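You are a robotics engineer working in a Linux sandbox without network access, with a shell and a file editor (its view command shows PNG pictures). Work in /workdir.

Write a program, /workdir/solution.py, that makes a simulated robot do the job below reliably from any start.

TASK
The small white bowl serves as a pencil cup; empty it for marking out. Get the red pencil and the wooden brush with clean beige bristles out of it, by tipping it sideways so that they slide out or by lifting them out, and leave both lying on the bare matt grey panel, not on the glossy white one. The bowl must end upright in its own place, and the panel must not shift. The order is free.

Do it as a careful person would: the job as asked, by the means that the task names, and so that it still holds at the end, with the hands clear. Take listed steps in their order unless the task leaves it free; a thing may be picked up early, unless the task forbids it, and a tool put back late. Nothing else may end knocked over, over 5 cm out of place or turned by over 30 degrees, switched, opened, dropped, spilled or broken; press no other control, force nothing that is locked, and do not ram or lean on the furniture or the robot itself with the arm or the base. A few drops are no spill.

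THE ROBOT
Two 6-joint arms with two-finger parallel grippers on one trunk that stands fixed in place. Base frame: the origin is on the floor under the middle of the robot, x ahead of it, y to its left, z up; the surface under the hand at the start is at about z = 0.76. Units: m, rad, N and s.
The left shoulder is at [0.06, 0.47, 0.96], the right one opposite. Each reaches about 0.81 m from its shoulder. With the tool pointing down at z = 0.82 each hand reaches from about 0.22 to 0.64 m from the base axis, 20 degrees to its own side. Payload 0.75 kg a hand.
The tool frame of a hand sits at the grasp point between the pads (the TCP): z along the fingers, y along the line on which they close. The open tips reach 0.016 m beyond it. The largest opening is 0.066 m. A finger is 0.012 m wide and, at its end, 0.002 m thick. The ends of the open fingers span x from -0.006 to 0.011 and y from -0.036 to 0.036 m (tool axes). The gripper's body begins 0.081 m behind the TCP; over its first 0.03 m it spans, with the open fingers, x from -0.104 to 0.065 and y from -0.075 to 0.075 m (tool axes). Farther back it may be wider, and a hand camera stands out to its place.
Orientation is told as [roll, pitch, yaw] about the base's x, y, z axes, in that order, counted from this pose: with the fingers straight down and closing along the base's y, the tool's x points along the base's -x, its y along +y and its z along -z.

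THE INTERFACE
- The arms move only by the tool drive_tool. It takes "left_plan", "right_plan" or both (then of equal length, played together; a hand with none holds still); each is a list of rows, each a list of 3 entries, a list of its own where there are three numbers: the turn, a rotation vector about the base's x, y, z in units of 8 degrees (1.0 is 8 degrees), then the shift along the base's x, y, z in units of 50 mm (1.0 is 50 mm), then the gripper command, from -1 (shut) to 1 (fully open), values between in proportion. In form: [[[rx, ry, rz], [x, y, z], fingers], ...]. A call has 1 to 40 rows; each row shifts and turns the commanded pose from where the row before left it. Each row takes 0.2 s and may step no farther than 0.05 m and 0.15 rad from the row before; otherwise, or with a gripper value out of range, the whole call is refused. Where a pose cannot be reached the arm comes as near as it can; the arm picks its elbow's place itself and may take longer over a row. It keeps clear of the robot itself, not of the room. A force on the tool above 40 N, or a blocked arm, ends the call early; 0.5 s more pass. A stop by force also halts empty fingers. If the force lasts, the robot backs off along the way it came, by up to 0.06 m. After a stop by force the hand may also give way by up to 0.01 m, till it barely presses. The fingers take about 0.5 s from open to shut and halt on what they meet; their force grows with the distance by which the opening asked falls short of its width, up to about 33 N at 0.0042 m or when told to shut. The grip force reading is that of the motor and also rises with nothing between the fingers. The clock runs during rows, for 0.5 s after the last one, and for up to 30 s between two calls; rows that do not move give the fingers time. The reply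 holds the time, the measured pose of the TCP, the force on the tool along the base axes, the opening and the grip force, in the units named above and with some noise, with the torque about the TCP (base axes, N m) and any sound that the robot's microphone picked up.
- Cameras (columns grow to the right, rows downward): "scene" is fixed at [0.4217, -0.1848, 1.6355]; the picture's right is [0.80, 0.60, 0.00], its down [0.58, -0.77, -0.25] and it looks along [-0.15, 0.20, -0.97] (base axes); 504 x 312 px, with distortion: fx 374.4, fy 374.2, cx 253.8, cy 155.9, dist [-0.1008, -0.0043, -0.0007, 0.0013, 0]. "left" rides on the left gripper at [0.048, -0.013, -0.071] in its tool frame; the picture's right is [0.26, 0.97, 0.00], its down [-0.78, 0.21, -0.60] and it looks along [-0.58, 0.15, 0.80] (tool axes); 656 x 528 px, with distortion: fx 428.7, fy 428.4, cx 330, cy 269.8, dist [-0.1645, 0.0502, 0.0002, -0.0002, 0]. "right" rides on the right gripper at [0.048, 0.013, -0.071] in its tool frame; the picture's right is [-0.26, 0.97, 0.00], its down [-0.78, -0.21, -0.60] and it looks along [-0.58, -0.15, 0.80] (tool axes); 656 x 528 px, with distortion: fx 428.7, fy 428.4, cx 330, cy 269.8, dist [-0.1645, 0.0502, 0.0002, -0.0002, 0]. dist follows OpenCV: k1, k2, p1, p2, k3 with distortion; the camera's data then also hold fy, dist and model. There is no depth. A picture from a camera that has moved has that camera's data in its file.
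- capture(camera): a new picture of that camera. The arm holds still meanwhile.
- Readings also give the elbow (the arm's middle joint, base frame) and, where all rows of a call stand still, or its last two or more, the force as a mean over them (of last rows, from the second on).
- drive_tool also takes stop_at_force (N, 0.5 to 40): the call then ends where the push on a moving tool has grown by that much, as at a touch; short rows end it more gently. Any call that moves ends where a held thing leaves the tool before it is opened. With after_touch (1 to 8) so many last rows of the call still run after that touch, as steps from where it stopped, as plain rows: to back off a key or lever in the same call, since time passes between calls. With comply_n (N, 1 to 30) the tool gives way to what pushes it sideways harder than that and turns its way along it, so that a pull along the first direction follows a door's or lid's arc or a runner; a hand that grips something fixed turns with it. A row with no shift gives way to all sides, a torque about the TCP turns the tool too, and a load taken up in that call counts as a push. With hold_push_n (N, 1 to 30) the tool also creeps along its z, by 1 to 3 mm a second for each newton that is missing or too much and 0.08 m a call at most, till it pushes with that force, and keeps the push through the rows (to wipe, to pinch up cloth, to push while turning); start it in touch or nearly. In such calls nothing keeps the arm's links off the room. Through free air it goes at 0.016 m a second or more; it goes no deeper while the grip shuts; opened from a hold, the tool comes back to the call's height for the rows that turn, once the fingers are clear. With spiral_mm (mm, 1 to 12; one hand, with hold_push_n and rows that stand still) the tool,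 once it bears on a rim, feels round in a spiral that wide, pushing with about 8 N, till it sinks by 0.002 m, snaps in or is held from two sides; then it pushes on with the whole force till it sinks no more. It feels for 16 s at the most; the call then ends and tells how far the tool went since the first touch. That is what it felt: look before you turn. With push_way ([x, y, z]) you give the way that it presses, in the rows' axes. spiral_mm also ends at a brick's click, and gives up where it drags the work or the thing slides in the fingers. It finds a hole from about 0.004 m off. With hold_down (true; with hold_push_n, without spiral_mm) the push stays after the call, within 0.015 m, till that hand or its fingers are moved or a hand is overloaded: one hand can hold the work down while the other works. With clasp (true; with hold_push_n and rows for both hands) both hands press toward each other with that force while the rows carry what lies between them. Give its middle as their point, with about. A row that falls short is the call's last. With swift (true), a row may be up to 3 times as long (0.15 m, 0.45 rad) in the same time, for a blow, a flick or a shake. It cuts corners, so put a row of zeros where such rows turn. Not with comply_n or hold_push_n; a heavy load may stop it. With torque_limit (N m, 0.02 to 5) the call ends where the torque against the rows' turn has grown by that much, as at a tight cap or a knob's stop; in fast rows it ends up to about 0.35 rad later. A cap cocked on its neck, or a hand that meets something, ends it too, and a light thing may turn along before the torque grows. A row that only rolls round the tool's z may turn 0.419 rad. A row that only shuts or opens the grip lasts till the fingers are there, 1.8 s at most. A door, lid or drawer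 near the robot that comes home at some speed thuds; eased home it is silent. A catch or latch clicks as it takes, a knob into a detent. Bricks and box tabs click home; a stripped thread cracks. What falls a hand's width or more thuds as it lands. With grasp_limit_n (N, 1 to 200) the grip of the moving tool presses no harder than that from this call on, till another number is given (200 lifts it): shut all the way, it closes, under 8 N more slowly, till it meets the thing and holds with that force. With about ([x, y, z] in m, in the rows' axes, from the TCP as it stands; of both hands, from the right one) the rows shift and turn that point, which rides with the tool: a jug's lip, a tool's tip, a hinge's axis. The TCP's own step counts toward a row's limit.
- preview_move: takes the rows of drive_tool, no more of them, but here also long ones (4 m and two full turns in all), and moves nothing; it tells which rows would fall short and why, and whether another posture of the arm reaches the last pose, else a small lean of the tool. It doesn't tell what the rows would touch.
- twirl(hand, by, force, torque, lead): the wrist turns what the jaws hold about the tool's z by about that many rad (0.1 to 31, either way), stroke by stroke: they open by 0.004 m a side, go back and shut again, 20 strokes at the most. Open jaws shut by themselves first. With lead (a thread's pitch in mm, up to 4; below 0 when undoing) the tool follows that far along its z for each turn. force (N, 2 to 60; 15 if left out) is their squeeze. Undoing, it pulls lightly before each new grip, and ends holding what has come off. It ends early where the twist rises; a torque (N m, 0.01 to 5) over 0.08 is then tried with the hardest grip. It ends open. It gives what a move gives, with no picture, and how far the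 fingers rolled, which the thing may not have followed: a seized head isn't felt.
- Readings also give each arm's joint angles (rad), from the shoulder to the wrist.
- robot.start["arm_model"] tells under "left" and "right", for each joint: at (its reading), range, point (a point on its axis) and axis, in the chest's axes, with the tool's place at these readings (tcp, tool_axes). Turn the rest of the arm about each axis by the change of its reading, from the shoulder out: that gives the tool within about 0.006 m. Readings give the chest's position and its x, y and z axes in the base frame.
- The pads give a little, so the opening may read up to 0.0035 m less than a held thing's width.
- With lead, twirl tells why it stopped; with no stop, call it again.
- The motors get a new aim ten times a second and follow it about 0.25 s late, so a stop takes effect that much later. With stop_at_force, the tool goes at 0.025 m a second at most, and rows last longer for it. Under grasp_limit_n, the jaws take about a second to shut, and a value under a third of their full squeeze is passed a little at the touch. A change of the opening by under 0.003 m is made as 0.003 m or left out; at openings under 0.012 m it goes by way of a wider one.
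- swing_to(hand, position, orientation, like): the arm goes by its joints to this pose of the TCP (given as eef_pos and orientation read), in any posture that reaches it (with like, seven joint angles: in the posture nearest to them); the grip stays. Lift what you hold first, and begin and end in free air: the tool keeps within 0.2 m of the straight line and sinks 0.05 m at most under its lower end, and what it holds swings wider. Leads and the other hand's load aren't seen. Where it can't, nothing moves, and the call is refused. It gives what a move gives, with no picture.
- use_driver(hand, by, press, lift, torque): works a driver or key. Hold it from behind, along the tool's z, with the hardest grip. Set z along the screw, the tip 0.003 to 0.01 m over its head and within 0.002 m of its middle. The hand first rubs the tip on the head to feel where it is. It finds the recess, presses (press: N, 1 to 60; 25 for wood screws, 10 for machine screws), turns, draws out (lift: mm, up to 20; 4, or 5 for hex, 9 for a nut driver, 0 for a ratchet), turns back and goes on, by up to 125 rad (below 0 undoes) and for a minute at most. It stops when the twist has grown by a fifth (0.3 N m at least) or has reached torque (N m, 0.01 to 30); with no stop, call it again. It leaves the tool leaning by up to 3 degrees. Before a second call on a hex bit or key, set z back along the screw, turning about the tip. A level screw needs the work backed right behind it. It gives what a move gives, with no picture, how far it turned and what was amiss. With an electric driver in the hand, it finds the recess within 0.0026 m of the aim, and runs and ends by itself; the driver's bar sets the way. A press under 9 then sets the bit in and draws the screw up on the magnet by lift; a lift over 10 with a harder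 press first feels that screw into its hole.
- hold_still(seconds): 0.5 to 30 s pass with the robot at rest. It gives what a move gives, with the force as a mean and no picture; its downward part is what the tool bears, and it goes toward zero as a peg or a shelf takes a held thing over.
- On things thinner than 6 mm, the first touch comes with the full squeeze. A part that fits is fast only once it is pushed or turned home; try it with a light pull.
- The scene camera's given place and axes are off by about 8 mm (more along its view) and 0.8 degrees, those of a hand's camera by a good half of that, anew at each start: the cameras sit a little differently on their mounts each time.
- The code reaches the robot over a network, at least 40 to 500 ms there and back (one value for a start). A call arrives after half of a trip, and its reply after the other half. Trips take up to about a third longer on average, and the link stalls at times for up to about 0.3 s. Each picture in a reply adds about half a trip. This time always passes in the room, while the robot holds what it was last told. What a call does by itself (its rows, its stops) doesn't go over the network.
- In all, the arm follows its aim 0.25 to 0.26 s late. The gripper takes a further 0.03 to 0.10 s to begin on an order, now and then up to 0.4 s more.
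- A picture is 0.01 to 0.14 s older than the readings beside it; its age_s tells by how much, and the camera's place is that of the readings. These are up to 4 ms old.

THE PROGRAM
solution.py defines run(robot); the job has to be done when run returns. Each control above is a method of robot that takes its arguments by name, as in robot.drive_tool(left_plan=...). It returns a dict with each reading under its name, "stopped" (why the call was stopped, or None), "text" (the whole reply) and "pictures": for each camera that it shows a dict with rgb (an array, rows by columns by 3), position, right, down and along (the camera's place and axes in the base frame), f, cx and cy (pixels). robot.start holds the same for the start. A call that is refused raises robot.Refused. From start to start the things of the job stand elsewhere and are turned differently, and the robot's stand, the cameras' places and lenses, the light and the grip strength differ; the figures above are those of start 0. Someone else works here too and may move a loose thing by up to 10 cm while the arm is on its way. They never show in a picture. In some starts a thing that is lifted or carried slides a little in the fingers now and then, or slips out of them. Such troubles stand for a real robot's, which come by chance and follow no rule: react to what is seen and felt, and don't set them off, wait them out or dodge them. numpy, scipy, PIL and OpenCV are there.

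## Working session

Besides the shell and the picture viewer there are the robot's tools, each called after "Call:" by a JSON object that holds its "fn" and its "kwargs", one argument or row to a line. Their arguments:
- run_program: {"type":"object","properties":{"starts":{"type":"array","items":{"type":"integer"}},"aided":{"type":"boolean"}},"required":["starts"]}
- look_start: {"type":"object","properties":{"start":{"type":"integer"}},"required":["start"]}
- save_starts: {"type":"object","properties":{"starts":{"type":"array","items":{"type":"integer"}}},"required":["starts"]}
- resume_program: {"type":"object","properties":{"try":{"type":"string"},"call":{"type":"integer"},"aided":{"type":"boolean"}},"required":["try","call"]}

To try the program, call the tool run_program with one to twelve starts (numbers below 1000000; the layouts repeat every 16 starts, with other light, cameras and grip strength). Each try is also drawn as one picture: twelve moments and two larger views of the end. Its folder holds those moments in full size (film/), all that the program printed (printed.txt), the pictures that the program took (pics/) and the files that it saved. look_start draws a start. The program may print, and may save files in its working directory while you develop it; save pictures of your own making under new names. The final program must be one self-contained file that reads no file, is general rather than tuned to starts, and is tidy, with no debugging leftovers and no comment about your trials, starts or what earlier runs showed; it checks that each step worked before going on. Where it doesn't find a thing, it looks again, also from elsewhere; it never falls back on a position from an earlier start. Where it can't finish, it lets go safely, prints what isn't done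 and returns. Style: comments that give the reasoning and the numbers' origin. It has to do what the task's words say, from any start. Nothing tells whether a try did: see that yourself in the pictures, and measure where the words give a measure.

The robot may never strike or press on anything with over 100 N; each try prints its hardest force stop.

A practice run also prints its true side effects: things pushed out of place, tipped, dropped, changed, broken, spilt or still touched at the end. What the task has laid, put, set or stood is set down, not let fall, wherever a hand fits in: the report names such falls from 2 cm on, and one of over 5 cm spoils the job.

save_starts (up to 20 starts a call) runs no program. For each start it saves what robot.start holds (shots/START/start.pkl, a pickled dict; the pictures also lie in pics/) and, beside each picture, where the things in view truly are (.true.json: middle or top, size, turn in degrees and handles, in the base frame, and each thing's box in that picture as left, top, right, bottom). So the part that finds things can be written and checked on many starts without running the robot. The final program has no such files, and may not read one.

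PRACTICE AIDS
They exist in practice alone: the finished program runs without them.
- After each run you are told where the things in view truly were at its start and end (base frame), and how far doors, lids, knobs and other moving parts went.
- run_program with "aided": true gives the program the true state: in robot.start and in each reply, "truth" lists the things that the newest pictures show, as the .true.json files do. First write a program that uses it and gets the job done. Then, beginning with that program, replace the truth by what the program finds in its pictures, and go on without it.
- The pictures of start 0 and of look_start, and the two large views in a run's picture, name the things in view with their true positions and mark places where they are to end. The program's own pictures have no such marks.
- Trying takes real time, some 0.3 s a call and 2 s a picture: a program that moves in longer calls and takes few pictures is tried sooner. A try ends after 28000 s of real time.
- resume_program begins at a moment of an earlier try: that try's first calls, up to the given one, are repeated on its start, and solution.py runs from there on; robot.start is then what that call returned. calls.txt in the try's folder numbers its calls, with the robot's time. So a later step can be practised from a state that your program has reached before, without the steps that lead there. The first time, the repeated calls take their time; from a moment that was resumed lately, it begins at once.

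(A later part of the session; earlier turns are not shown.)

```bash
cd /workdir && cat src/c_arm.py src/d_plan.py
```

```text
# ---------------------------------------------------------------------------- moving

JOINTS = [0, 1, 3, 4, 5, 6]  # the third of the seven readings is a fixed joint
# A joint rests off its command by its sag under the arm's weight, and trails it by its friction
# in the way that it last turned. At the shoulder a reversal makes 0.045 rad, or 2 cm at the hand.
SAG = np.array([0.0, 0.0275, 0.006, 0.001, 0.001, -0.001])
FRICTION = np.array([0.0025, 0.0225, 0.007, 0.003, 0.003, 0.005])


class Arm:
    """One arm with its gripper and camera.

    Poses given to and taken from it are true ones as far as is known: `error` holds the shift and
    the turn about the TCP by which the hand lies off its readings, as found from the panel.
    """

    def __init__(self, robot, side):
        self.robot, self.side = robot, side
        start = robot.start
        model, chest = start["arm_model"][side], np.array(start["chest position"])
        self.zero = np.array(model["at"])[JOINTS]
        self.limits = np.array(model["range"])[JOINTS]
        self.pivots = np.array(model["point"])[JOINTS] + chest
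        self.hinges = unit(np.array(model["axis"])[JOINTS])
        self.zero_tcp = np.array(model["tcp"]) + chest
        self.zero_axes = Rotation.from_matrix(np.array(model["tool_axes"]).T).as_matrix()
        self.shoulder, elbow, wrist = self.pivots[[1, 2, 4]]
        self.links = np.linalg.norm([elbow - self.shoulder, wrist - elbow, self.zero_tcp - wrist], axis=1)
        # The elbow stays bent by 0.45 rad: a straighter arm no longer follows small steps.
        self.span = self.links[:2].sum() * np.cos(0.45 / 2)

        self.error, self.levelled = np.zeros(6), False
        self.opening = FULL_OPENING
        self.read(start)
        self.command = self.read_tcp, self.read_axes
        self.in_step = False  # is the robot's own command known exactly?
        self.sag, self.way = SAG, np.ones(6)

        camera = Picture(start["pictures"][side])
        self.mount = (camera.place - self.read_tcp) @ self.read_axes
        self.mount_axes = self.read_axes.T @ camera.axes
        self.mount_shift = np.zeros(3)
        self.finger_mask = camera.hidden

    def read(self, reply):
        self.joints = np.array(reply[self.side + "_joint angles"])[JOINTS]
        self.read_tcp = np.array(reply[self.side + "_eef_pos"])
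        self.read_axes = Rotation.from_euler("xyz", reply[self.side + "_orientation"]).as_matrix() @ FINGERS_DOWN
        self.grip_width = reply[self.side + "_grip_width"]

    @property
    def tcp(self):
        return self.read_tcp + self.error[:3]

    @property
    def axes(self):
        return turn(self.error[3:]) @ self.read_axes

    @property
    def holding(self):
        """Shut fingers read 4 mm or more on the pencil, and next to nothing when empty."""
        return self.opening == 0 and self.grip_width > 0.0025

    def forward(self, joints):
        """TCP, tool axes and Jacobian at these joint angles."""
        rotation, shift, hinges, pivots = np.eye(3), np.zeros(3), [], []
        for hinge, pivot, angle in zip(self.hinges, self.pivots, joints - self.zero):
            hinges.append(rotation @ hinge)
            pivots.append(rotation @ pivot + shift)
            step = turn(hinge * angle)
            rotation, shift = rotation @ step, shift + rotation @ (pivot - step @ pivot)
        tcp = rotation @ self.zero_tcp + shift
        return tcp, rotation @ self.zero_axes, np.hstack([np.cross(hinges, tcp - pivots), hinges]).T

    def inverse(self, tcp, axes, joints):
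        """Joint angles for a pose, in the posture of the given ones."""
        for _ in range(60):
            at, turned, jacobian = self.forward(joints)
            miss = np.r_[tcp - at, turn_vector(axes @ turned.T)]
            if np.abs(miss).max() < 2e-5:
                return joints
            step = np.linalg.solve(jacobian.T @ jacobian + 1e-5 * np.eye(6), jacobian.T @ miss)
            joints = np.clip(joints + step / max(1.0, np.abs(step).max() / 0.2), *self.limits.T)
        raise Setback(f"the {self.side} arm cannot reach {np.round(tcp, 2)}")

    def as_read(self, tcp, axes):
        return tcp - self.error[:3], turn(-self.error[3:]) @ axes

    def wrist(self, tcp, axes):
        """The wrist's place, from the shoulder, for one pose or many."""
        tcp, axes = self.as_read(tcp, axes)
        return tcp - self.links[2] * axes[..., 2] - self.shoulder

    def twist(self, tcp, axes):
        """Splits a pose's turn into the fingers' lean from the vertical and the roll about them,
        counted from the arm's own direction, as the last joint counts it."""
        wrist = self.wrist(tcp, axes)
        x, z = axes[..., 0], axes[..., 2]
        upright_x = x - (z - UP) * (-x[..., 2:] / (1 - z[..., 2:]))
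        roll = wrap(np.arctan2(-upright_x[..., 1], -upright_x[..., 0]) - np.arctan2(wrist[..., 1], wrist[..., 0]))
        return z[..., :2], roll

    def reaches(self, tcp, axes, spare=0.0):
        """Whether the arm takes these poses well: not stretched, folded or near a singular wrist."""
        wrist = self.wrist(tcp, axes)
        distance = np.linalg.norm(wrist, axis=-1)
        slope = np.arcsin(wrist[..., 2] / distance) - np.arccos(np.minimum(distance / self.links[:2].sum(), 1))
        forearm = unit(wrist * [1, 1, 0]) * np.cos(slope)[..., None] + UP * np.sin(slope)[..., None]
        bend = (forearm * axes[..., 2]).sum(axis=-1)
        return ((0.27 < distance) & (distance < self.span - spare) & (-0.4 < bend) & (bend < 0.88)
                & (np.abs(self.twist(tcp, axes)[1]) < 2.6))

    def within_reach(self, tcp, axes):
        """The TCP, drawn level toward the shoulder as far as the arm's length demands."""
        wrist = self.wrist(tcp, axes)
        excess = np.linalg.norm(wrist[:2]) - np.sqrt(max(self.span ** 2 - wrist[2] ** 2, 0.0))
        return tcp - max(excess, 0.0) * unit(wrist * [1, 1, 0])

    def path(self, start, goal, pace):
        """Poses along a straight line. The hand turns the way round that its last joint allows."""
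        (lean0, roll0), (lean1, roll1) = self.twist(*start), self.twist(*goal)
        yaw0, yaw1 = (roll + np.arctan2(*self.wrist(*pose)[1::-1]) for roll, pose in ((roll0, start), (roll1, goal)))
        angle = abs(yaw1 - yaw0) + np.linalg.norm(lean1 - lean0)
        count = int(max(np.linalg.norm(goal[0] - start[0]) / pace, angle / (5 * pace))) + 1
        for share in np.arange(1, count + 1) / count:
            lean = lean0 + share * (lean1 - lean0)
            tilt = turn(np.array([lean[1], -lean[0], 0.0]) / np.sinc(np.arcsin(np.linalg.norm(lean)) / np.pi))
            yield start[0] + share * (goal[0] - start[0]), tilt @ turn((yaw0 + share * (yaw1 - yaw0)) * UP) @ FINGERS_DOWN

    def move(self, *poses, pace=0.022, fine=False):
        """Goes through the poses, by `pace` per row, with each joint's sag and friction added to the
        command. A fine move is a short one, for which the sag just measured still holds."""
        rows, joints, before = [], self.joints, self.joints
        sag, way, command = self.sag if fine else SAG, self.way, self.command
        for start, goal in zip(((self.tcp, self.axes),) + poses, poses):
            for pose in self.path(start, goal, pace):
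                stations = [joints, self.inverse(*self.as_read(*pose), joints)]
                joints = stations[1]
                turning = np.abs(joints - before) > 0.003  # less is within the encoders' steps
                shoulder, way = way[1], np.where(turning, np.sign(joints - before), way)
                before = np.where(turning, joints, before)
                # The shoulder takes up its slack in a row of its own, or the other joints would run ahead.
                for station in stations[int(way[1] == shoulder):]:
                    aim = self.forward(station - sag + way * FRICTION)[:2]
                    rows += self.rows(command, aim)
                    command = aim
        self.drive(rows + 2 * fine * self.rows(command, command))
        self.command, self.way, self.sag = command, way, sag + self.joints - joints

    def approach(self, tcp, axes, direction, stops):
        """Comes down to a pose along a direction, halting at these distances before it. Each leg makes
        up for what the last one left over. The shoulder does not reverse, as that would spoil it;
        the hand rather leans a trifle: a degree counts as a millimetre."""
        weights = np.array([1.0, 1.0, 1.0, 0.06, 0.06, 0.06])
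        for distance in stops:
            goal, goal_axes = self.as_read(tcp - distance * direction, axes)
            joints = self.joints
            for _ in range(3):
                at, turned, jacobian = self.forward(joints)
                miss = np.r_[goal - at, turn_vector(goal_axes @ turned.T)] + jacobian @ (joints - self.joints)
                joints = self.joints + lsq_linear(np.vstack([jacobian * weights[:, None], 0.005 * np.eye(6)]),
                                                  np.r_[miss * weights, np.zeros(6)], ([-1, 0, -1, -1, -1, -1], 1)).x
            at, turned, _ = self.forward(joints)
            self.move((at + self.error[:3], turn(self.error[3:]) @ turned), pace=0.008, fine=True)

    def rows(self, start, goal):
        rotation, shift = turn_vector(goal[1] @ start[1].T), goal[0] - start[0]
        count = int(max(np.linalg.norm(rotation) / 0.145, np.linalg.norm(shift) / 0.048)) + 1
        return [[(rotation / count / np.radians(8)).tolist(), (shift / count / 0.05).tolist(),
                 2 * self.opening / FULL_OPENING - 1]] * count

    def drive(self, rows):
        for first in range(0, len(rows), 40):
            reply = self.robot.drive_tool(**{self.side + "_plan": rows[first:first + 40]})
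            self.read(reply)
            if reply["stopped"]:
                # A stop leaves the command about where the hand is.
                self.command, self.in_step = (self.read_tcp, self.read_axes), False
                self.sag = self.way * FRICTION
                raise Setback(f"the {self.side} arm stopped: {reply['stopped']}")

    def grip(self, opening):
        self.opening = opening
        self.drive(self.rows(self.command, self.command))

    def park(self):
        """Ahead of its own shoulder and high up, the hand is clear of the work and of the scene camera's
        view. Rows only add to a command that is not told; a swing to the same place makes it known."""
        place = self.shoulder + [0.25, 0.0, 0.04]
        if np.linalg.norm(self.read_tcp - place) > 0.04 or self.opening < FULL_OPENING:
            self.opening = FULL_OPENING
            self.move((place + self.error[:3], turn(self.error[3:]) @ FINGERS_DOWN), pace=0.03)
        if not self.in_step:
            reply = self.robot.swing_to(hand=self.side, position=place.tolist(), orientation=[0.0, 0.0, 0.0],
                                        like=np.insert(self.joints, 2, 0.0).tolist())
            self.read(reply)
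            self.command, self.in_step = (place, FINGERS_DOWN), not reply["stopped"]

    def rise(self, height):
        if self.tcp[2] < height:
            self.move((self.within_reach(np.r_[self.tcp[:2], height], self.axes), self.axes))

    def sink_and_open(self):
        """Lets go of a thing without a plan: straight down, till it touches or is just over the panel's height."""
        low = np.r_[self.command[0][:2], PANEL_Z + TIP_REACH + 0.015], self.command[1]
        reply = self.robot.drive_tool(**{self.side + "_plan": self.rows(self.command, low)}, stop_at_force=10)
        self.read(reply)
        self.command, self.in_step = (self.read_tcp, self.read_axes), False
        self.grip(self.grip_width + 0.01)

    def look(self):
        """A picture from the hand, with the best estimate of the camera's true pose."""
        picture = Picture(self.robot.capture(camera=self.side)["pictures"][self.side])
        self.read_axes = picture.axes @ self.mount_axes.T
        self.read_tcp = picture.place - self.read_axes @ self.mount
        if self.opening == FULL_OPENING:
            self.finger_mask = self.finger_mask & picture.hidden
            self.align_camera(picture)
        picture.tcp = self.tcp
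        picture.place = self.tcp + self.axes @ (self.mount + self.mount_shift)
        picture.axes = self.axes @ self.mount_axes
        return picture

    def align_camera(self, picture):
        """The camera sits up to a centimetre off its given place. The two fingertips' corners are
        known points of the hand, so their pixels tell by how much. Dark things behind the fingers
        drop out of the mask, since it keeps only what is dark in every picture."""
        corners = np.array([[TIP_HALF_WIDTH, side * FULL_OPENING / 2, TIP_REACH] for side in (-1, 1)])

        def pixels(points, shift=0.0):
            return picture.project(self.read_tcp + (points - shift) @ self.read_axes.T)

        rows, columns = np.nonzero(ndimage.binary_opening(self.finger_mask, iterations=2))
        dark, seen = np.c_[columns, rows], []
        for corner in corners:
            expected = pixels(corner)
            outward = unit(pixels(corner + [0.001, -0.001 * np.sign(corner[1]), 0.0]) - expected)
            near = dark[np.linalg.norm(dark - expected, axis=1) < 90]
            if len(near) < 100:
                return
            seen.append(near[np.argsort(near @ outward)[-3:]].mean(axis=0) + 1.5 * outward)
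        fit = least_squares(lambda shift: (pixels(corners, shift) - seen).ravel(), np.zeros(3), x_scale=0.01)
        if np.abs(fit.fun).max() < 5 and np.linalg.norm(fit.x) < 0.025:
            self.mount_shift = fit.x


# ---------------------------------------------------------------------------- measuring

def shifted_rays(picture, rays, error):
    """A hand camera's place and rays if the hand lay off by `error` (shift, turn about the TCP)."""
    rotation = turn(error[3:])
    return picture.tcp + error[:3] + rotation @ (picture.place - picture.tcp), rays @ rotation.T


def measure_panel(arm, picture, guess):
    """Fits the panel to its edges in a hand's picture, or returns None. As the panel is level and its
    size known, the edges also tell the hand's true height and lean, which go into arm.error."""
    found = find_panel(picture, guess)
    if found is None:
        return None
    # Readings are off by millimetres and degrees at first, and then drift a little with posture.
    spread = np.array([0.002, 0.012, 0.012] if arm.levelled else [0.006, 0.06, 0.06])

    def unpack(x):
        return Panel(found.middle + [x[0], x[1], 0.0], found.yaw + x[2]), np.r_[0.0, 0.0, x[3:], 0.0]

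    def misses(x, rays):
        panel, error = unpack(x)
        place, rays = shifted_rays(picture, rays, error)
        ranges = (PANEL_Z - place[2]) / rays[:, 2]
        return panel.margin(place + rays * ranges[:, None]) / ranges * picture.lens[0, 0]

    x, rays = np.zeros(6), panel_edge_rays(picture, found, 0.014)
    if len(rays) < 20:
        return None
< truncated lines 276-278 >
...      fit = least_squares(lambda x: np.r_[np.arcsinh(misses(x, rays) / pixels) * 0.7, x / np.r_[0.01, 0.01, 0.06, spread]],
                            x, x_scale=0.01)
        x = fit.x
    if (np.abs(misses(x, rays)) < 2).sum() < max(20, 0.5 * len(rays)):
        return None
    panel, error = unpack(x)
    arm.error[2] += error[2]
    arm.error[3:] = turn_vector(turn(error[3:]) @ turn(arm.error[3:]))
    return panel


def measure_stick(seen, guess):
    """Fits a stick to its sightings from several places of one hand. Depth comes from the parallax
    and from the paint's known length. The result holds for the hand as it stood at the last one.
    Returns the stick and the misfit, which is large if it has moved between the pictures."""
    kind, pictures = guess.kind, [sighting.picture for sighting in seen]
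    yaw, rise = np.arctan2(guess.axis[1], guess.axis[0]), np.arcsin(guess.axis[2])
    rays = [unit(sighting.ends - sighting.picture.place) for sighting in seen]
    # The unknowns count in their likely sizes: the stick's shift, yaw and rise, the arm's yaw, and the
    # drift of the hand's error up to the next picture. That error of some 0.05 rad turns with the hand.
    sizes = [[0.03, 0.03, 0.02, 0.2, 0.3, 0.05]]
    for this, then in zip(pictures, pictures[1:]):
        way, angle = np.linalg.norm(then.tcp - this.tcp), np.linalg.norm(turn_vector(this.axes.T @ then.axes))
        sizes.append(np.repeat([0.0003 + 0.008 * way + 0.005 * angle, 0.001 + 0.03 * way + 0.03 * angle], 3))

    def unpack(x):
        (*shift, swing, tilt, arm_yaw), *drifts = x.reshape(-1, 6) * sizes
        errors = np.cumsum([np.zeros(6)] + drifts[::-1], axis=0)[::-1]
        errors[:, :3] += np.cross(arm_yaw * UP, [picture.tcp - pictures[-1].tcp for picture in pictures])
        return Stick(kind, guess.middle + shift, heading(yaw + swing, rise + tilt)), errors

    def misses(x):
        (stick, errors), result = unpack(x), [x]
        for sighting, pair, error in zip(seen, rays, errors):
            place, pair = shifted_rays(sighting.picture, pair, error)
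            gap = place - stick.middle
            for ray, whole, paint, outward in zip(pair, sighting.whole, kind.paint, (-1, 1)):
                cosine = ray @ stick.axis
                sine = np.sqrt(1 - cosine ** 2)
                beyond = (gap @ stick.axis - cosine * (gap @ ray)) / sine - paint * sine
                # Seen aslant, paint on the upper side seems to end farther from the camera.
                beyond -= 0.5 * kind.thickness * cosine * (outward * cosine > 0 or (kind is BRUSH and outward > 0) * -0.5)
                # The centre line is seen to 0.4 mm; an end to 2 mm, but now and then it is far off.
                result.append([gap @ np.cross(ray, stick.axis) / sine / 0.0004, whole * 1.5 * np.arcsinh(beyond / 0.002)])
        return np.concatenate(result)

    fit = least_squares(misses, np.zeros(6 * len(seen)))
    return unpack(fit.x)[0], np.sqrt(2 * fit.cost)

# ---------------------------------------------------------------------------- planning

BITE = 0.0085    # the stick's axis lies this far above the fingertips: a sure hold, and little to fall
PLAY = 0.005     # between each finger and the stick, on the way in and out
CARRY_Z = 0.865  # a level stick clears the rim and one that still leans on it (0.845)


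@dataclass(frozen=True)
class Bench:
    """What is known of the things; sticks maps each kind that was found to its place."""
    picture: Picture
    panel: Panel
    bowl: np.ndarray
    sticks: dict

    def floor(self, point):
        return PANEL_Z if self.panel.margin(point) > -0.005 else TABLE_Z

    def others(self, kind):
        return [stick for stick in self.sticks.values() if stick.kind is not kind]

    def aligned(self, panel):
        """The same bench as a camera has it that sees the panel there."""
        shift, picture = panel.middle - self.panel.middle, copy(self.picture)
        picture.place = picture.place + shift
        return Bench(picture, panel, self.bowl + shift, {kind: stick.shifted(shift) for kind, stick in self.sticks.items()})


@dataclass(frozen=True)
class Hold:
    """How a hand holds a stick: the stick in the tool's axes."""
    arm: Arm
    stick: Stick

    @property
    def opening(self):
        return self.stick.kind.width(-self.stick.middle @ self.stick.axis) + 2 * PLAY

    def pose(self, middle, axis):
        """The hand's pose that has the stick at this place; for one place or many."""
        own = self.stick.axis
        side = np.array([0.0, np.sign(own[0]), 0.0])
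        axes = axes_along(axis) @ np.array([own, side, np.cross(own, side)])
        return middle - axes @ self.stick.middle, axes

    def placed(self, tcp, axes):
        """Where the stick is with the hand in this pose."""
        return Stick(self.stick.kind, tcp + axes @ self.stick.middle, axes @ self.stick.axis)


def gripper_points(opening):
    """Points on the fingers, which taper to their tips, and on the underside of the gripper's body."""
    fingers = [(x * (TIP_HALF_WIDTH + 0.15 * d), side * (opening / 2 + outer * (0.002 + 0.41 * d)), TIP_REACH - d)
               for d in (0, 0.004, 0.008, 0.013, 0.02, 0.03, 0.045, 0.06)
               for x, side, outer in product((-1, 0, 1), (-1, 1), (0, 1))]
    body = [(x, y, -0.078) for x in np.linspace(-0.104, 0.065, 9) for y in np.linspace(-0.075, 0.075, 7)
            if abs(x) < 0.045 or abs(y) < 0.03]
    return np.array(fingers), np.array(body)


def bowl_distance(points, bowl):
    wall = np.array([np.interp(np.linspace(0, 4, 41), range(5), part) for part in BOWL_WALL]).T
    section = np.stack([np.linalg.norm((points - bowl)[..., :2], axis=-1), points[..., 2] - TABLE_Z], axis=-1)
    return cKDTree(wall).query(section)[0] - 0.003  # the wall's half thickness


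def stick_distance(points, stick):
    place = np.clip((points - stick.middle) @ stick.axis, -stick.kind.length / 2, stick.kind.length / 2)
    return np.linalg.norm(points - stick.at(place), axis=-1) - stick.kind.width(place) / 2


def clearance(hold, tcp, axes, bench, opening=None, wedging=False):
    """The room that the hand has to spare in a pose; negative if it is too tight. When it is
    wedging, a finger may push the other stick aside, which just gives way, but never the bowl."""
    fingers, body = (tcp + points @ axes.T for points in gripper_points(opening or hold.opening))
    room = [bowl_distance(fingers, bench.bowl).min() - 0.004, bowl_distance(body, bench.bowl).min() - 0.012,
            body[:, 2].min() - PANEL_Z - 0.02]
    for other in bench.others(hold.stick.kind):
        room += [stick_distance(body, other).min() - 0.012] + [stick_distance(fingers, other).min()] * (not wedging)
    return min(room)


def gap_beside(hold, tcp, axes, other):
    """The gap between the two sticks where a finger passes, and the side (the tool's y) that it is on."""
    places = np.linspace(-0.5, 0.5, 60) * other.kind.length
    x, y, z = ((other.at(places) - tcp) @ axes).T
    gaps = np.abs(y) - other.kind.width(places) / 2 - (hold.opening / 2 - PLAY)
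    gaps[(np.abs(x) > TIP_HALF_WIDTH + 0.008) | (z > TIP_REACH + other.kind.thickness)] = np.inf
    return gaps.min(), np.sign(y[gaps.argmin()])


def lies_under(stick, other):
    apart = other.line(50)[:, None] - stick.line(50)
    return ((np.linalg.norm(apart[..., :2], axis=-1) < 0.008) & (apart[..., 2] > 0.004)).any()


def strain(arm, tcp, axes):
    """A cost for working in these poses: the hand had better be upright and untwisted, the arm not stretched."""
    lean = np.arccos(np.minimum(-axes[..., 2, 2], 1.0))
    stretch = ramp(np.linalg.norm(arm.wrist(tcp, axes), axis=-1), arm.span - 0.03, arm.span)
    raised = tcp + UP * np.maximum(CARRY_Z - tcp[..., 2:], 0.03)
    usable = arm.reaches(tcp, axes) & arm.reaches(raised, axes) & (lean < 0.66)
    return np.where(usable, (lean / 0.6) ** 2 + 0.4 * stretch + 0.06 * arm.twist(tcp, axes)[1] ** 2, np.inf)


def lies_flat(stick):
    return stick.middle[2] < PANEL_Z + 0.015 and abs(stick.axis[2]) < 0.15


def grasps(arm, stick, bench):
    """All ways in which the arm can take the stick, each with its cost."""
    kind, flat, others = stick.kind, lies_flat(stick), bench.others(stick.kind)
    covered = any(lies_under(stick, other) for other in others)  # lifting it would fling the other off
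    bite = kind.thickness / 2 + 0.0015 if flat else BITE  # the tips just bear on the top under it
    # Only the paint is gripped: the brush's flat ferrule would roll it onto its edge.
    places = [place for place in np.arange(-0.030, 0.056, 0.005) if place > kind.paint[0] + 0.015]
    for place, way, lean in product(places, (-1, 1), np.radians(np.arange(-35, 36, 5))):
        axis = np.array([way * np.cos(lean), 0.0, -way * np.sin(lean)])
        hold = Hold(arm, Stick(kind, (TIP_REACH - bite) * UP - place * axis, axis))
        tcp, axes = hold.pose(stick.middle, stick.axis)
        # Off a flat top a leaning finger would get only one corner beside the stick.
        cost = strain(arm, tcp, axes) + (place / 0.06) ** 2 + (lean / (0.2 if flat else 0.8)) ** 2
        if not np.isfinite(cost) or (flat and abs(lean) > 0.36):
            continue
        gap, side = min((gap_beside(hold, tcp, axes, other) for other in others), default=(np.inf, 0))
        # Where the two lie close, as after a slip, the fingertip aims at the middle of the gap.
        hold = replace(hold, stick=hold.stick.shifted([0.0, side * np.clip(PLAY + 0.001 - gap / 2, 0, PLAY + 0.001), 0.0]))
        room = clearance(hold, *hold.pose(stick.middle, stick.axis), bench, wedging=True)
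        if room > 0 and gap > -0.005:
            yield float(cost + 2.0 * ramp(room, 0.005, 0.0) + 5.0 * ramp(gap, 0.011, -0.005) + 4.0 * covered), hold


def panel_spots(kind, bench, arm):
    """Places (middles, axes, costs) where the stick lies wholly on the panel and there is room for
    both. A slant of some 25 degrees leaves the most margin, as they are nearly as long as the panel."""
    panel = bench.panel
    across, along, slant, way = np.array(list(product(
        np.arange(-0.048, 0.049, 0.004), (-0.008, 0.0, 0.008), np.radians(np.arange(-40, 41, 5)), (0, np.pi)))).T
    middles = panel.world(np.c_[across, along]) + UP * kind.thickness / 2
    yaws = panel.yaw + np.pi / 2 + slant + way
    axes = heading(yaws, 0 * yaws).T
    lines = middles[:, None] + axes[:, None] * (np.linspace(-0.5, 0.5, 9) * kind.length)[:, None]
    margin = panel.margin(lines).min(axis=1) - 0.004  # less the half width of its ends
    lying = [other for other in bench.others(kind) if lies_flat(other) and panel.margin(other.line()).max() > 0]
    if lying:
        gap = stick_distance(lines, lying[0]).min(axis=1) - kind.width(0.08) / 2
    else:
        # The other one can then take the mirrored place; 0.014 is the two half widths.
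        gap = 2 * np.abs(np.cross(middles - panel.middle, axes)[:, 2]) - 0.014
    usable = (margin > 0.001) & (gap > 0.014)
    costs = 2.0 * ramp(margin, 0.012, 0.0) + 1.5 * ramp(gap, 0.030, 0.012)
    if not lying:
        # The first takes the far side if it can, which leaves the easier side to the second.
        costs += 0.8 * ((middles - panel.middle) @ (arm.shoulder - panel.middle) > 0)
    return middles[usable], axes[usable], costs[usable]


def mat_spots(kind, bench, taker=None):
    """Places on the bare mat, well away from all that the survey showed; with a taker, only those
    from which that arm can pick the stick up again."""
    picture, points = bench.picture, grid(TABLE_Z)
    mat = (picture.greyness() < 0.5) & (np.maximum(picture.warm, picture.yellow) < 0.2) & (picture.light > -0.65)
    bare = ndimage.binary_closing(picture.sample(mat, points, 0.0) > 0.5, iterations=2)
    bare &= bench.panel.margin(points) < 0
    bare &= np.linalg.norm((points - bench.bowl)[..., :2], axis=-1) > BOWL_RADIUS
    free = ndimage.distance_transform_edt(bare) * CELL
    x, y, yaws = np.array(list(product(
        np.arange(0.24, 0.62, 0.015), np.arange(-0.30, 0.31, 0.015), np.radians(np.arange(0, 360, 15))))).T
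    middles, axes = np.c_[x, y, 0 * x + TABLE_Z + kind.thickness / 2], heading(yaws, 0 * yaws).T
    lines = middles[:, None] + axes[:, None] * (np.linspace(-0.5, 0.5, 7) * kind.length)[:, None]
    cells = np.moveaxis((lines - points[0, 0])[..., :2] / CELL, -1, 0)
    room = ndimage.map_coordinates(free, cells, order=0).min(axis=1)
    # The survey may be off by 25 mm against the hand.
    usable = room > 0.032
    middles, axes, costs = middles[usable], axes[usable], 2.0 * ramp(room[usable], 0.06, 0.03)
    if taker is not None:
        takes = [strain(taker, middles + 0.015 * unit(middles - taker.shoulder), axes_along(way * axes) @ turn([0, lean, 0]))
                 + (lean / 0.2) ** 2 for way, lean in product((-1, 1), (-0.25, -0.12, 0.0))]
        costs = costs + np.min(takes, axis=0)
    best = np.argsort(costs)[:min(1500, np.isfinite(costs).sum())]
    return middles[best], axes[best], costs[best]


def best_spot(hold, spots, bench, near=None):
    """The cost of the best of the spots for a stick held this way, and the stick as it would lie."""
    middles, axes, costs = spots
    if len(costs):
        tcps, turns = hold.pose(middles, axes)
        costs = costs + strain(hold.arm, tcps, turns)
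        if near is not None:
            costs = costs + np.linalg.norm(middles - near.middle, axis=1) / 0.05 + 2 * np.linalg.norm(axes - near.axis, axis=1)
        for i in np.argsort(costs)[:25]:
            if np.isfinite(costs[i]) and clearance(hold, tcps[i], turns[i], bench) > 0:
                return costs[i], Stick(hold.stick.kind, middles[i], axes[i])
    return np.inf, None


@dataclass(frozen=True)
class Plan:
    cost: float
    hold: Hold
    spot: Stick
    final: bool  # on the panel, rather than on the mat for the other hand


def plan_move(stick, bench, arm, arms):
    """The best way to bring a stick to the panel with this arm, or None. Neither arm reaches both the
    bowl and the panel everywhere; then one lays it on the mat, and the other, if nearer, goes on."""
    options = sorted(grasps(arm, stick, bench), key=lambda option: option[0])
    taker = next(other for other in arms if other is not arm)
    mine, theirs = (np.linalg.norm(bench.panel.middle - each.shoulder) for each in (arm, taker))
    best = Plan(np.inf, None, None, False)
    for final, extra in ((True, 0.0), (False, 2.5)):
        if not options or options[0][0] + extra >= best.cost or (not final and mine < theirs):
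            break
        spots = panel_spots(stick.kind, bench, arm) if final else mat_spots(stick.kind, bench, taker)
        for cost, hold in options:
            if cost + extra >= best.cost:
                break
            spot_cost, spot = best_spot(hold, spots, bench)
            if cost + extra + spot_cost < best.cost:
                best = Plan(cost + extra + spot_cost, hold, spot, final)
    return best if best.hold else None
```

```bash
cd /workdir && cat src/e_job.py; cat dev/fault.py dev/fbuild.sh dev/build.sh
```

```text
# ---------------------------------------------------------------------------- the job

ROUNDS = 14  # two moves do the job; the rest are for hand-overs, slips and things that were moved


def viewpoint(arm, target, yaw, distance, aside=0.0):
    """A pose, as upright and as near this yaw as the arm allows, from which its camera sees the
    target midway between the fingertips, or that far aside."""
    sight = unit(TIP_REACH * UP - arm.mount)
    outward = unit((target - arm.shoulder) * [1, 1, 0])
    options = product(np.radians(np.arange(-180, 180, 15)), np.radians(np.arange(-20, 41, 5)))
    for swing, lean in sorted(options, key=lambda option: abs(option[0]) + 2 * abs(option[1])):
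        axes = turn(lean * np.cross(outward, UP)) @ turn((yaw + swing) * UP) @ FINGERS_DOWN
        tcp = target - axes @ (arm.mount + distance * sight + [0.0, aside, 0.0])
        back = -axes @ sight
        tcp = tcp + back * max(CARRY_Z + 0.015 - tcp[2], 0.0) / back[2]  # the tips stay over all things
        if arm.reaches(tcp, axes, spare=0.005):
            return tcp, axes
    raise Setback(f"the {arm.side} hand cannot look at {np.round(target, 2)}")


def yaw_of(hold, stick):
    """The hand's yaw when it holds the stick at this place."""
    axes = hold.pose(stick.middle, stick.axis)[1]
    return np.arctan2(-axes[0, 1], axes[1, 1])


def inspect_panel(arm, bench, yaw):
    """Measures the panel with this hand, which also tells how the hand truly stands."""
    panel = bench.panel
    for _ in range(1 if arm.levelled else 2):
        arm.move(viewpoint(arm, panel.middle, yaw, 0.29))
        panel = measure_panel(arm, arm.look(), panel)
        if panel is None:
            raise Setback("the hand does not see the panel where it was")
        arm.levelled = True
    note("panel", panel, arm.error)
    return bench.aligned(panel)


def inspect_sticks(arm, bench, kind, yaw):
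    """Measures the stick and what is near it. The first picture centres it between the fingers;
    two more, 6 cm apart, give its height. Returns the bench and each stick's sightings."""
    sticks, bowls = dict(bench.sticks), []
    seen = {each: [] for each, stick in sticks.items() if stick_distance(stick.line(), sticks[kind]).min() < 0.06}
    for distance, aside in ((0.24, 0.0), (0.20, -0.03), (0.20, 0.03)):
        arm.move(viewpoint(arm, sticks[kind].middle, yaw, distance, aside))
        picture = arm.look()
        for each in seen:
            sighting = sight_stick(picture, sticks[each])
            if sighting:
                seen[each].append(sighting)
                sticks[each], misfit = measure_stick(seen[each], bench.sticks[each])
                if aside > 0: note("fit", sticks[each], misfit, seen[each])
            elif each is kind:
                raise Setback(f"the hand does not see the {kind.name} where it was")
        bowls.append(find_bowl(picture, bench.bowl))
    bowls = [bowl for bowl in bowls if bowl is not None]
    note("bowls", bowls)
    return replace(bench, sticks=sticks, bowl=np.mean(bowls, axis=0) if bowls else bench.bowl), seen


def close_in(hold, bench, seen):
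    """Measures the stick twice more with the hand turned as it will grip, since the hand's error
    changes by up to a centimetre with its posture. Ends straight before the grasp."""
    arm, stick = hold.arm, bench.sticks[hold.stick.kind]
    tcp, axes = hold.pose(stick.middle, stick.axis)
    offsets = np.array([[0.0, 0.025 * np.sign(arm.mount[1]), -0.075], [0.0, 0.0, -0.035]])
    # The fingers stay wide open for these looks, so beside the bowl they are taken from farther back.
    while min(clearance(hold, tcp + axes @ offset, axes, bench, FULL_OPENING) for offset in offsets) < 0.002:
        offsets[:, 2] -= 0.01
    for offset in offsets:
        tcp, axes = hold.pose(stick.middle, stick.axis)
        arm.move((arm.within_reach(tcp + axes @ offset, axes), axes), pace=0.015)
        sighting = sight_stick(arm.look(), stick)
        if sighting is None:
            raise Setback(f"the {stick.kind.name} is no longer under the hand")
        seen = seen + [sighting]
        stick, misfit = measure_stick(seen, bench.sticks[stick.kind])
        note("close fit", stick, misfit, [sighting], offset)
        if misfit > 10:
            raise Setback(f"the {stick.kind.name} has moved")
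    return stick


def take(hold, stick):
    """Grips the stick, and returns the hold as it turned out."""
    arm = hold.arm
    tcp, axes = hold.pose(stick.middle, stick.axis)
    arm.grip(hold.opening)
    arm.approach(tcp, axes, axes[:, 2], (0.02, 0.006, 0.0))
    note("at grasp", np.r_[(arm.tcp - tcp) @ axes, turn_vector(axes.T @ arm.axes)])
    arm.grip(0.0)
    note("grip", arm.grip_width)
    if not arm.holding:
        raise Setback(f"the fingers missed the {stick.kind.name}")
    if arm.grip_width > stick.kind.gripped + 0.003:
        arm.grip(arm.grip_width + PLAY)
        raise Setback(f"the fingers caught more than the {stick.kind.name}")
    middle = (stick.middle - arm.tcp) @ arm.axes * [1, 0, 1]  # the fingers have centred it
    return replace(hold, stick=Stick(stick.kind, middle, unit(stick.axis @ arm.axes * [1, 0, 1])))


def carry(hold, spot):
    """Up till the stick is out of the bowl, then level and over to above the spot."""
    arm = hold.arm
    stick = hold.placed(arm.tcp, arm.axes)
    lift = UP * max(RIM_Z + 0.015 - stick.line(2)[:, 2].min(), 0.0)
    lift += 0.025 * stick.axis[2] * stick.axis  # its lower end draws back from the bowl's wall
    arm.move((arm.within_reach(arm.tcp + lift, arm.axes), arm.axes), pace=0.012, fine=True)
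    poses = [hold.pose(np.r_[place.middle[:2], CARRY_Z], unit(place.axis * [1, 1, 0])) for place in (stick, spot)]
    arm.move(*[(arm.within_reach(tcp, axes), axes) for tcp, axes in poses], pace=0.018)
    if not arm.holding:
        raise Setback(f"the {stick.kind.name} has slipped out")


def lay(hold, spot, floor):
    """Sets the stick down. The fingertips stay 4 mm over the floor, or they might drag the panel."""
    arm = hold.arm
    tcp, axes = hold.pose(spot.middle, spot.axis)
    tips = tcp + gripper_points(0.01)[0] @ axes.T
    tcp = tcp + UP * max(floor + 0.004 - tips[:, 2].min(), 0.0)
    arm.move((arm.within_reach(tcp + 0.03 * UP, axes), axes), pace=0.015)
    arm.approach(tcp, axes, -UP, (0.015, 0.005, 0.0))
    note("at release", arm.tcp - tcp, hold.placed(arm.tcp, arm.axes))
    if not arm.holding:
        raise Setback(f"the {spot.kind.name} has slipped out")
    arm.grip(hold.opening)
    arm.move((arm.within_reach(arm.tcp - 0.03 * axes[:, 2], axes), axes), pace=0.01, fine=True)


class Job:
    def __init__(self, robot):
        self.robot = robot
        self.troubles = (Setback, robot.Refused, ValueError)  # the last is a fit that breaks down
        self.arms = [Arm(robot, side) for side in ("left", "right")]
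        self.left = list(KINDS)
        self.laid = {}             # what a hand has set down on the panel, and where; not what fell there
        self.scene_shift = np.zeros(3)
        self.taken = None          # the last hold, and the place that its stick came from
        self.attempt = None        # the kind and the arm of the last plan
        self.failures = Counter()  # per kind and arm, so that another way is tried next

    def park(self):
        for arm in self.arms:
            arm.rise(CARRY_Z + 0.04)
        for arm in self.arms:
            arm.park()

    def overviews(self, likely):
        """The scene camera's picture and then, for as long as more are wanted, the hands' from above:
        first of the likely places, which the caller fills in as it finds them, then of the whole bench."""
        self.park()
        picture = Picture(self.robot.capture(camera="scene")["pictures"]["scene"])
        picture.place += self.scene_shift
        yield picture
        for arm in self.arms:
            side = np.sign(arm.shoulder[1])
            for x, y in [place[:2] for place in likely] + [(0.50, 0.20 * side), (0.32, 0.22 * side), (0.32, 0.0)]:
                with suppress(Setback):
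                    arm.move(viewpoint(arm, np.array([x, y, TABLE_Z]), 0.0, 0.36))
                    yield arm.look()
            arm.park()

    def survey(self):
        """Finds the bowl, the panel and the sticks, as far as any camera shows them."""
        first, bowl, panel, sticks, likely = None, None, None, {}, []
        for picture in self.overviews(likely):
            first, seen = first or picture, find_panel(picture)
            panel = panel or seen
            if seen and np.linalg.norm(panel.middle - seen.middle) < 0.06:
                picture.place += panel.middle - seen.middle  # brings the cameras to agree
            bowl = find_bowl(picture) if bowl is None else bowl
            if bowl is not None and panel:
                likely[:] = bowl, panel.middle
                sticks = {kind: stick for kind in KINDS if (stick := sticks.get(kind) or find_stick(picture, kind, bowl, panel))}
            if len(sticks) == len(KINDS):
                break
        self.park()
        if not likely:
            raise Setback("the bowl or the grey panel is not in sight")
        note("survey", panel, bowl, *sticks.values())
        return Bench(first, panel, bowl, sticks)

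    def is_done(self, kind, bench):
        """Set down by hand and seen wholly on the panel, to within the 3 mm that a survey can tell."""
        stick = bench.sticks.get(kind)
        return kind in self.laid and stick is not None and bench.panel.margin(stick.line()).min() > -0.003

    def choose(self, bench, kinds, arms):
        """The best next move of one of these kinds with one of these arms."""
        plans = [(plan.cost + 1.2 * self.failures[kind, arm], plan) for kind, arm in product(kinds, arms)
                 if (plan := plan_move(bench.sticks[kind], bench, arm, self.arms))]
        if not plans:
            raise Setback("what is left is out of sight, out of reach or has no room for the fingers")
        plan = min(plans, key=lambda pair: pair[0])[1]
        self.attempt = plan.hold.stick.kind, plan.hold.arm
        note("plan", plan)
        return plan

    def move_one(self, survey, kinds):
        """Plans a move from the survey, plans it anew from the hand's own measurements, and makes it."""
        plan = self.choose(survey, kinds, self.arms)
        kind, arm = self.attempt
        bench = inspect_panel(arm, survey, yaw_of(plan.hold, plan.spot))
        # Later plans profit from what the hand tells of the scene camera's error, which is under 4 cm.
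        self.scene_shift = np.clip(self.scene_shift + bench.panel.middle - survey.panel.middle, -0.04, 0.04)
        bench, seen = inspect_sticks(arm, bench, kind, yaw_of(plan.hold, bench.sticks[kind]))
        plan = self.choose(bench, [each for each in kinds if len(seen.get(each, ())) == len(seen[kind])], [arm])
        kind = plan.hold.stick.kind
        stick = close_in(plan.hold, bench, seen[kind])
        self.laid.pop(kind, None)
        hold = take(plan.hold, stick)
        self.taken = hold, stick
        carry(hold, plan.spot)
        arm.look(); note("hover", hold.placed(arm.tcp, arm.axes))
        lay(hold, plan.spot, bench.floor(plan.spot.middle))
        if plan.final:
            self.laid[kind] = plan.spot

    def let_go(self):
        """Puts back what a hand still holds after a setback, or failing that lowers it where it is."""
        for arm in self.arms:
            if arm.holding and self.taken:
                hold, origin = self.taken
                with suppress(*self.troubles):
                    carry(hold, origin)
                    lay(hold, origin.shifted(0.004 * UP), TABLE_Z)
            if arm.holding:
                arm.sink_and_open()
        self.taken = None

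    def round(self):
        """Surveys the bench, and moves one stick if any is left."""
        bench = self.survey()
        self.left = [kind for kind in KINDS if not self.is_done(kind, bench)]
        if self.left:
            # One that was laid and is now covered cannot be taken, but it is still in the way.
            self.move_one(replace(bench, sticks={**self.laid, **bench.sticks}), [kind for kind in self.left if kind in bench.sticks])

    def run(self):
        setbacks = 0
        for _ in range(ROUNDS):
            try:
                self.let_go()
                self.round()
            except self.troubles as trouble:
                print("Setback:", trouble)
                self.failures[self.attempt] += 1
                note("SETBACK", repr(trouble))
                setbacks += 1
                if setbacks > 6: break
            if not self.left:
                print("The pencil and the brush lie on the grey panel.")
                return
        with suppress(*self.troubles):
            self.let_go()
            self.park()
            bench = self.survey()
            self.left = [kind for kind in KINDS if not self.is_done(kind, bench)]
        print("Not seen lying on the grey panel:", ", ".join(kind.name for kind in self.left) or "nothing")


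def run(robot):
    Job(robot).run()

# ======================= development only: own faults, to exercise the recovery
MODES = "@MODES@"
_state = dict(n=0, job=None, bench=None)
_init, _carry, _close = Job.__init__, carry, close_in
def _job_init(self, robot):
    _init(self, robot); _state['job'] = self
    _state['rng'] = np.random.default_rng(int(abs(robot.start['left_eef_pos'][0]) * 1e4) + @SEED@)
    _state['mode'] = _state['rng'].choice(list(MODES)); note('MODE', _state['mode'])
Job.__init__ = _job_init
def close_in(hold, bench, seen):
    _state['bench'] = bench
    return _close(hold, bench, seen)
def carry(hold, spot):
    _state['n'] += 1; job, rng, mode, arm, bench = _state['job'], _state['rng'], _state['mode'], hold.arm, _state['bench']
    stick = hold.placed(arm.tcp, arm.axes); others = bench.others(stick.kind)
    if mode == 'A' and _state['n'] == 1:
        _carry(hold, spot)
        d = (others[0].middle - stick.middle) * [1, 0, 0]; gap = rng.uniform(0.011, 0.014)
        job.taken = hold, job.taken[1].shifted(d - gap * unit(d))
        raise Setback('fault A')
    if mode == 'B' and _state['n'] == 1:
        share = rng.uniform(0.0, 0.8)
        axis = unit(stick.axis * [1, 1, 0] * (1 - share) + share * spot.axis + 1e-3)
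        _carry(hold, Stick(stick.kind, stick.middle + share * (spot.middle - stick.middle), axis))
        arm.grip(0.025); arm.grip(0.0); raise Setback(f'fault B {share:.2f}')
    if mode == 'C' and job.laid and 'done' not in _state:
        _state['done'] = 1
        _carry(hold, Stick(stick.kind, spot.middle + rng.uniform(0.6, 1.1) * (others[0].middle - spot.middle), turn(UP * rng.uniform(-0.35, 0.35)) @ spot.axis))
        arm.grip(0.025); arm.grip(0.0); raise Setback('fault C')
    return _carry(hold, spot)
#!/bin/bash
cd /workdir; dev/build.sh; sed "s/@MODES@/$1/; s/@SEED@/${2:-0}/" dev/fault.py >> solution.py; python -m py_compile solution.py
#!/bin/bash
cd /workdir
cat src/a_head.py src/b_see.py src/c_arm.py src/d_plan.py src/e_job.py dev/spy.py > solution.py
python -m py_compile solution.py
```

```bash
cd /workdir && sed -n 274,280p src/c_arm.py && cat dev/ev.py dev/nt.sh dev/spy.py dev/mont.py && dev/fbuild.sh B
```

```text
    if len(rays) < 20:
        return None
    for pixels in (10.0, 3.0, 1.0):
        # Edge points far off the outline (a thing lying across it, a shadow) lose their weight.
        fit = least_squares(lambda x: np.r_[np.arcsinh(misses(x, rays) / pixels) * 0.7, x / np.r_[0.01, 0.01, 0.06, spread]],
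                            x, x_scale=0.01)
        x = fit.x
import sys,pickle,glob,re; sys.path.insert(0,'dev')
exec(open('src/a_head.py').read())
np.set_printoptions(precision=0,suppress=True,linewidth=200)
for pat in sys.argv[1:]:
  for r in sorted(glob.glob(f'runs/{pat}*'),key=lambda r:int(r.split('start')[1])):
    start,log=pickle.load(open(r+'/log.pkl','rb')); first={}; last={}
    for rep in [start]+[l[2] for l in log if isinstance(l[2],dict)]:
        for t in rep.get('truth',[]):
            n='top' if t['name']=='bare panel' and 'top' in t else t['name']
            if n!='top' and 'centre' not in t: continue
            if n in('pencil','paint brush','small bowl','top'): first.setdefault(n,t); last[n]=t
    N=open(r+'/notes.txt').read()
    o=f'{r[5:]} n={len(log)}'
    if 'top' in last:
        P=Panel(np.array(last['top']['top']),np.radians(last['top']['yaw'])); S={}
        for k,n in((PENCIL,'pencil'),(BRUSH,'paint brush')):
            t=last[n]; S[k]=Stick(k,np.array(t['centre']),heading(np.radians(t['yaw']))); o+=f" {k.name[:3]} m{P.margin(S[k].line()).min()*1e3:.0f} z{t['centre'][2]*1e3:.0f}"
        gap=np.linalg.norm(S[PENCIL].line(60)[:,None]-S[BRUSH].line(60),axis=-1).min()
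        o+=f" gap{gap*1e3:.0f} dpanel {np.linalg.norm(np.subtract(last['top']['top'],first['top']['top']))*1e3:.0f}/{last['top']['yaw']-first['top']['yaw']:.0f} dbowl {np.linalg.norm(np.subtract(last['small bowl']['centre'],first['small bowl']['centre']))*1e3:.0f}"
    f=lambda s:'/'.join(f'{float(v):.0f}' for v in s.split())
    o+=' | grasp '+' '.join(f(m) for m in re.findall(r'at grasp \[([^\]]*)\]',N))+' | w '+' '.join(f'{float(m)*1e3:.1f}' for m in re.findall(r'grip ([-\d.]+)',N))
    o+=' | rel '+' '.join(f(m) for m in re.findall(r'at release \[([^\]]*)\]',N))
    o+=' | misfit '+str(max([float(m) for m in re.findall(r'close fit \[.*?rise [-\d.]+\] ([\d.]+)',N)]+[0]))
    print(o)
    for m in re.findall(r'(\d+ SETBACK.*|.*SOUND.*|.*Error.*)',N): print('      ',m[:140])
#!/bin/bash
# condensed notes
for r in "$@"; do echo "== $r"; grep -v -E "^ *[0-9]+ (bowls|fit|panel) " /workdir/runs/$r/notes.txt | cut -c1-170; done


# ======================= development only
import pickle, traceback, time as _time
def _fmt(a):
    if isinstance(a, Stick):
        return f"[{a.kind.name[:3]} {np.round(a.middle*1e3,1)} yaw {np.degrees(np.arctan2(a.axis[1],a.axis[0])):.1f} rise {np.degrees(np.arcsin(a.axis[2])):.1f}]"
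    if isinstance(a, Panel):
        return f"[panel {np.round(a.middle[:2]*1e3,1)} yaw {np.degrees(wrap(a.yaw,np.pi)):.1f}]"
    if isinstance(a, Plan):
        h=a.hold
        return f"[{h.arm.side} c={a.cost:.1f} final={a.final} s={-h.stick.middle@h.stick.axis*1e3:.0f} way={np.sign(h.stick.axis[0]):.0f} lean={np.degrees(np.arcsin(h.stick.axis[2])):.0f} -> {_fmt(a.spot)}]"
    if isinstance(a, Sighting):
        return f"<{a.length*1e3:.0f} w{a.width*1e3:.1f} {int(a.whole[0])}{int(a.whole[1])}>"
    if isinstance(a, (list,tuple)):
        return ' '.join(_fmt(b) for b in a)
    if isinstance(a, np.ndarray):
        if a.shape==(6,): return f"{np.round(a[:3]*1e3,1)} {np.round(np.degrees(a[3:]),2)}"
        return str(np.round(a*1e3,1)) if np.abs(a).max()<1 else str(np.round(a,1))
    if isinstance(a, (float,np.floating)):
        return f"{a:.4f}" if abs(a)<0.1 else f"{a:.1f}"
    return str(a)
_notes=open('notes.txt','w')
def note(*a):
    _notes.write(f"{_spy.n:3d} "+_fmt(a)+"\n"); _notes.flush()
class Spy:
    def __init__(s, robot):
        s.r=robot; s.start=robot.start; s.Refused=robot.Refused; s.log=[]; s.n=0; s.last={}
    def __getattr__(s, name):
        f=getattr(s.r,name)
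        def call(**k):
            s.n+=1
            try: r=f(**k)
            except Exception as e:
                s.log.append((name,k,('refused',str(e)))); raise
            s.log.append((name,k,r))
            if r.get('stopped'): note('STOPPED',r['stopped'],r['text'][:300].replace('\n',' | '))
            if 'sound' in r.get('text','') or 'heard' in r.get('text',''): note('SOUND',[l for l in r['text'].split('\n') if 'sound' in l or 'heard' in l])
            if name=='capture':
                for t in r.get('truth',[]):
                    if t['name'] in('pencil','paint brush','small bowl','bare panel') and 'centre' in t and 'size' in t:
                        v=(tuple(t['centre']),t['yaw'],t.get('tilt'))
                        if s.last.get(t['name'])!=v: s.last[t['name']]=v; note('   TRUE',t['name'],*v[0:1].__class__(np.array(x) for x in v[0:1]),v[1],v[2],str(t.get('foot_top_z')))
            return r
        return call
_run=run
def run(robot):
    global _spy
    _spy=Spy(robot); t0=_time.process_time()
    try: _run(_spy)
    except Exception: traceback.print_exc(); note(traceback.format_exc())
    note('cpu',_time.process_time()-t0)
    pickle.dump((robot.start,_spy.log),open('log.pkl','wb'))
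import sys,pickle,cv2,numpy as np
# usage: mont.py run:call ... -> view/a.png
ims=[];cache={}
for a in sys.argv[1:]:
    run,ns=a.split(':')
    start,log=pickle.load(open(f'runs/{run}/log.pkl','rb'))
    for n in ns.split(','):
        im=list(log[int(n)-1][2]['pictures'].values())[0]['rgb'][:,:,::-1].copy()
        if im.shape[1]!=656: im=cv2.copyMakeBorder(cv2.resize(im,(656,406)),0,122,0,0,0)
        cv2.putText(im,f'{run}:{n}',(3,15),0,0.5,(0,255,255),1); ims.append(im)
c=2 if len(ims)<=4 else 3
while len(ims)%c: ims.append(ims[0]*0)
im=np.vstack([np.hstack(ims[i:i+c]) for i in range(0,len(ims),c)])
if c==3: im=cv2.resize(im,None,fx=0.75,fy=0.75,interpolation=cv2.INTER_AREA)
cv2.imwrite('view/a.png',im)
```

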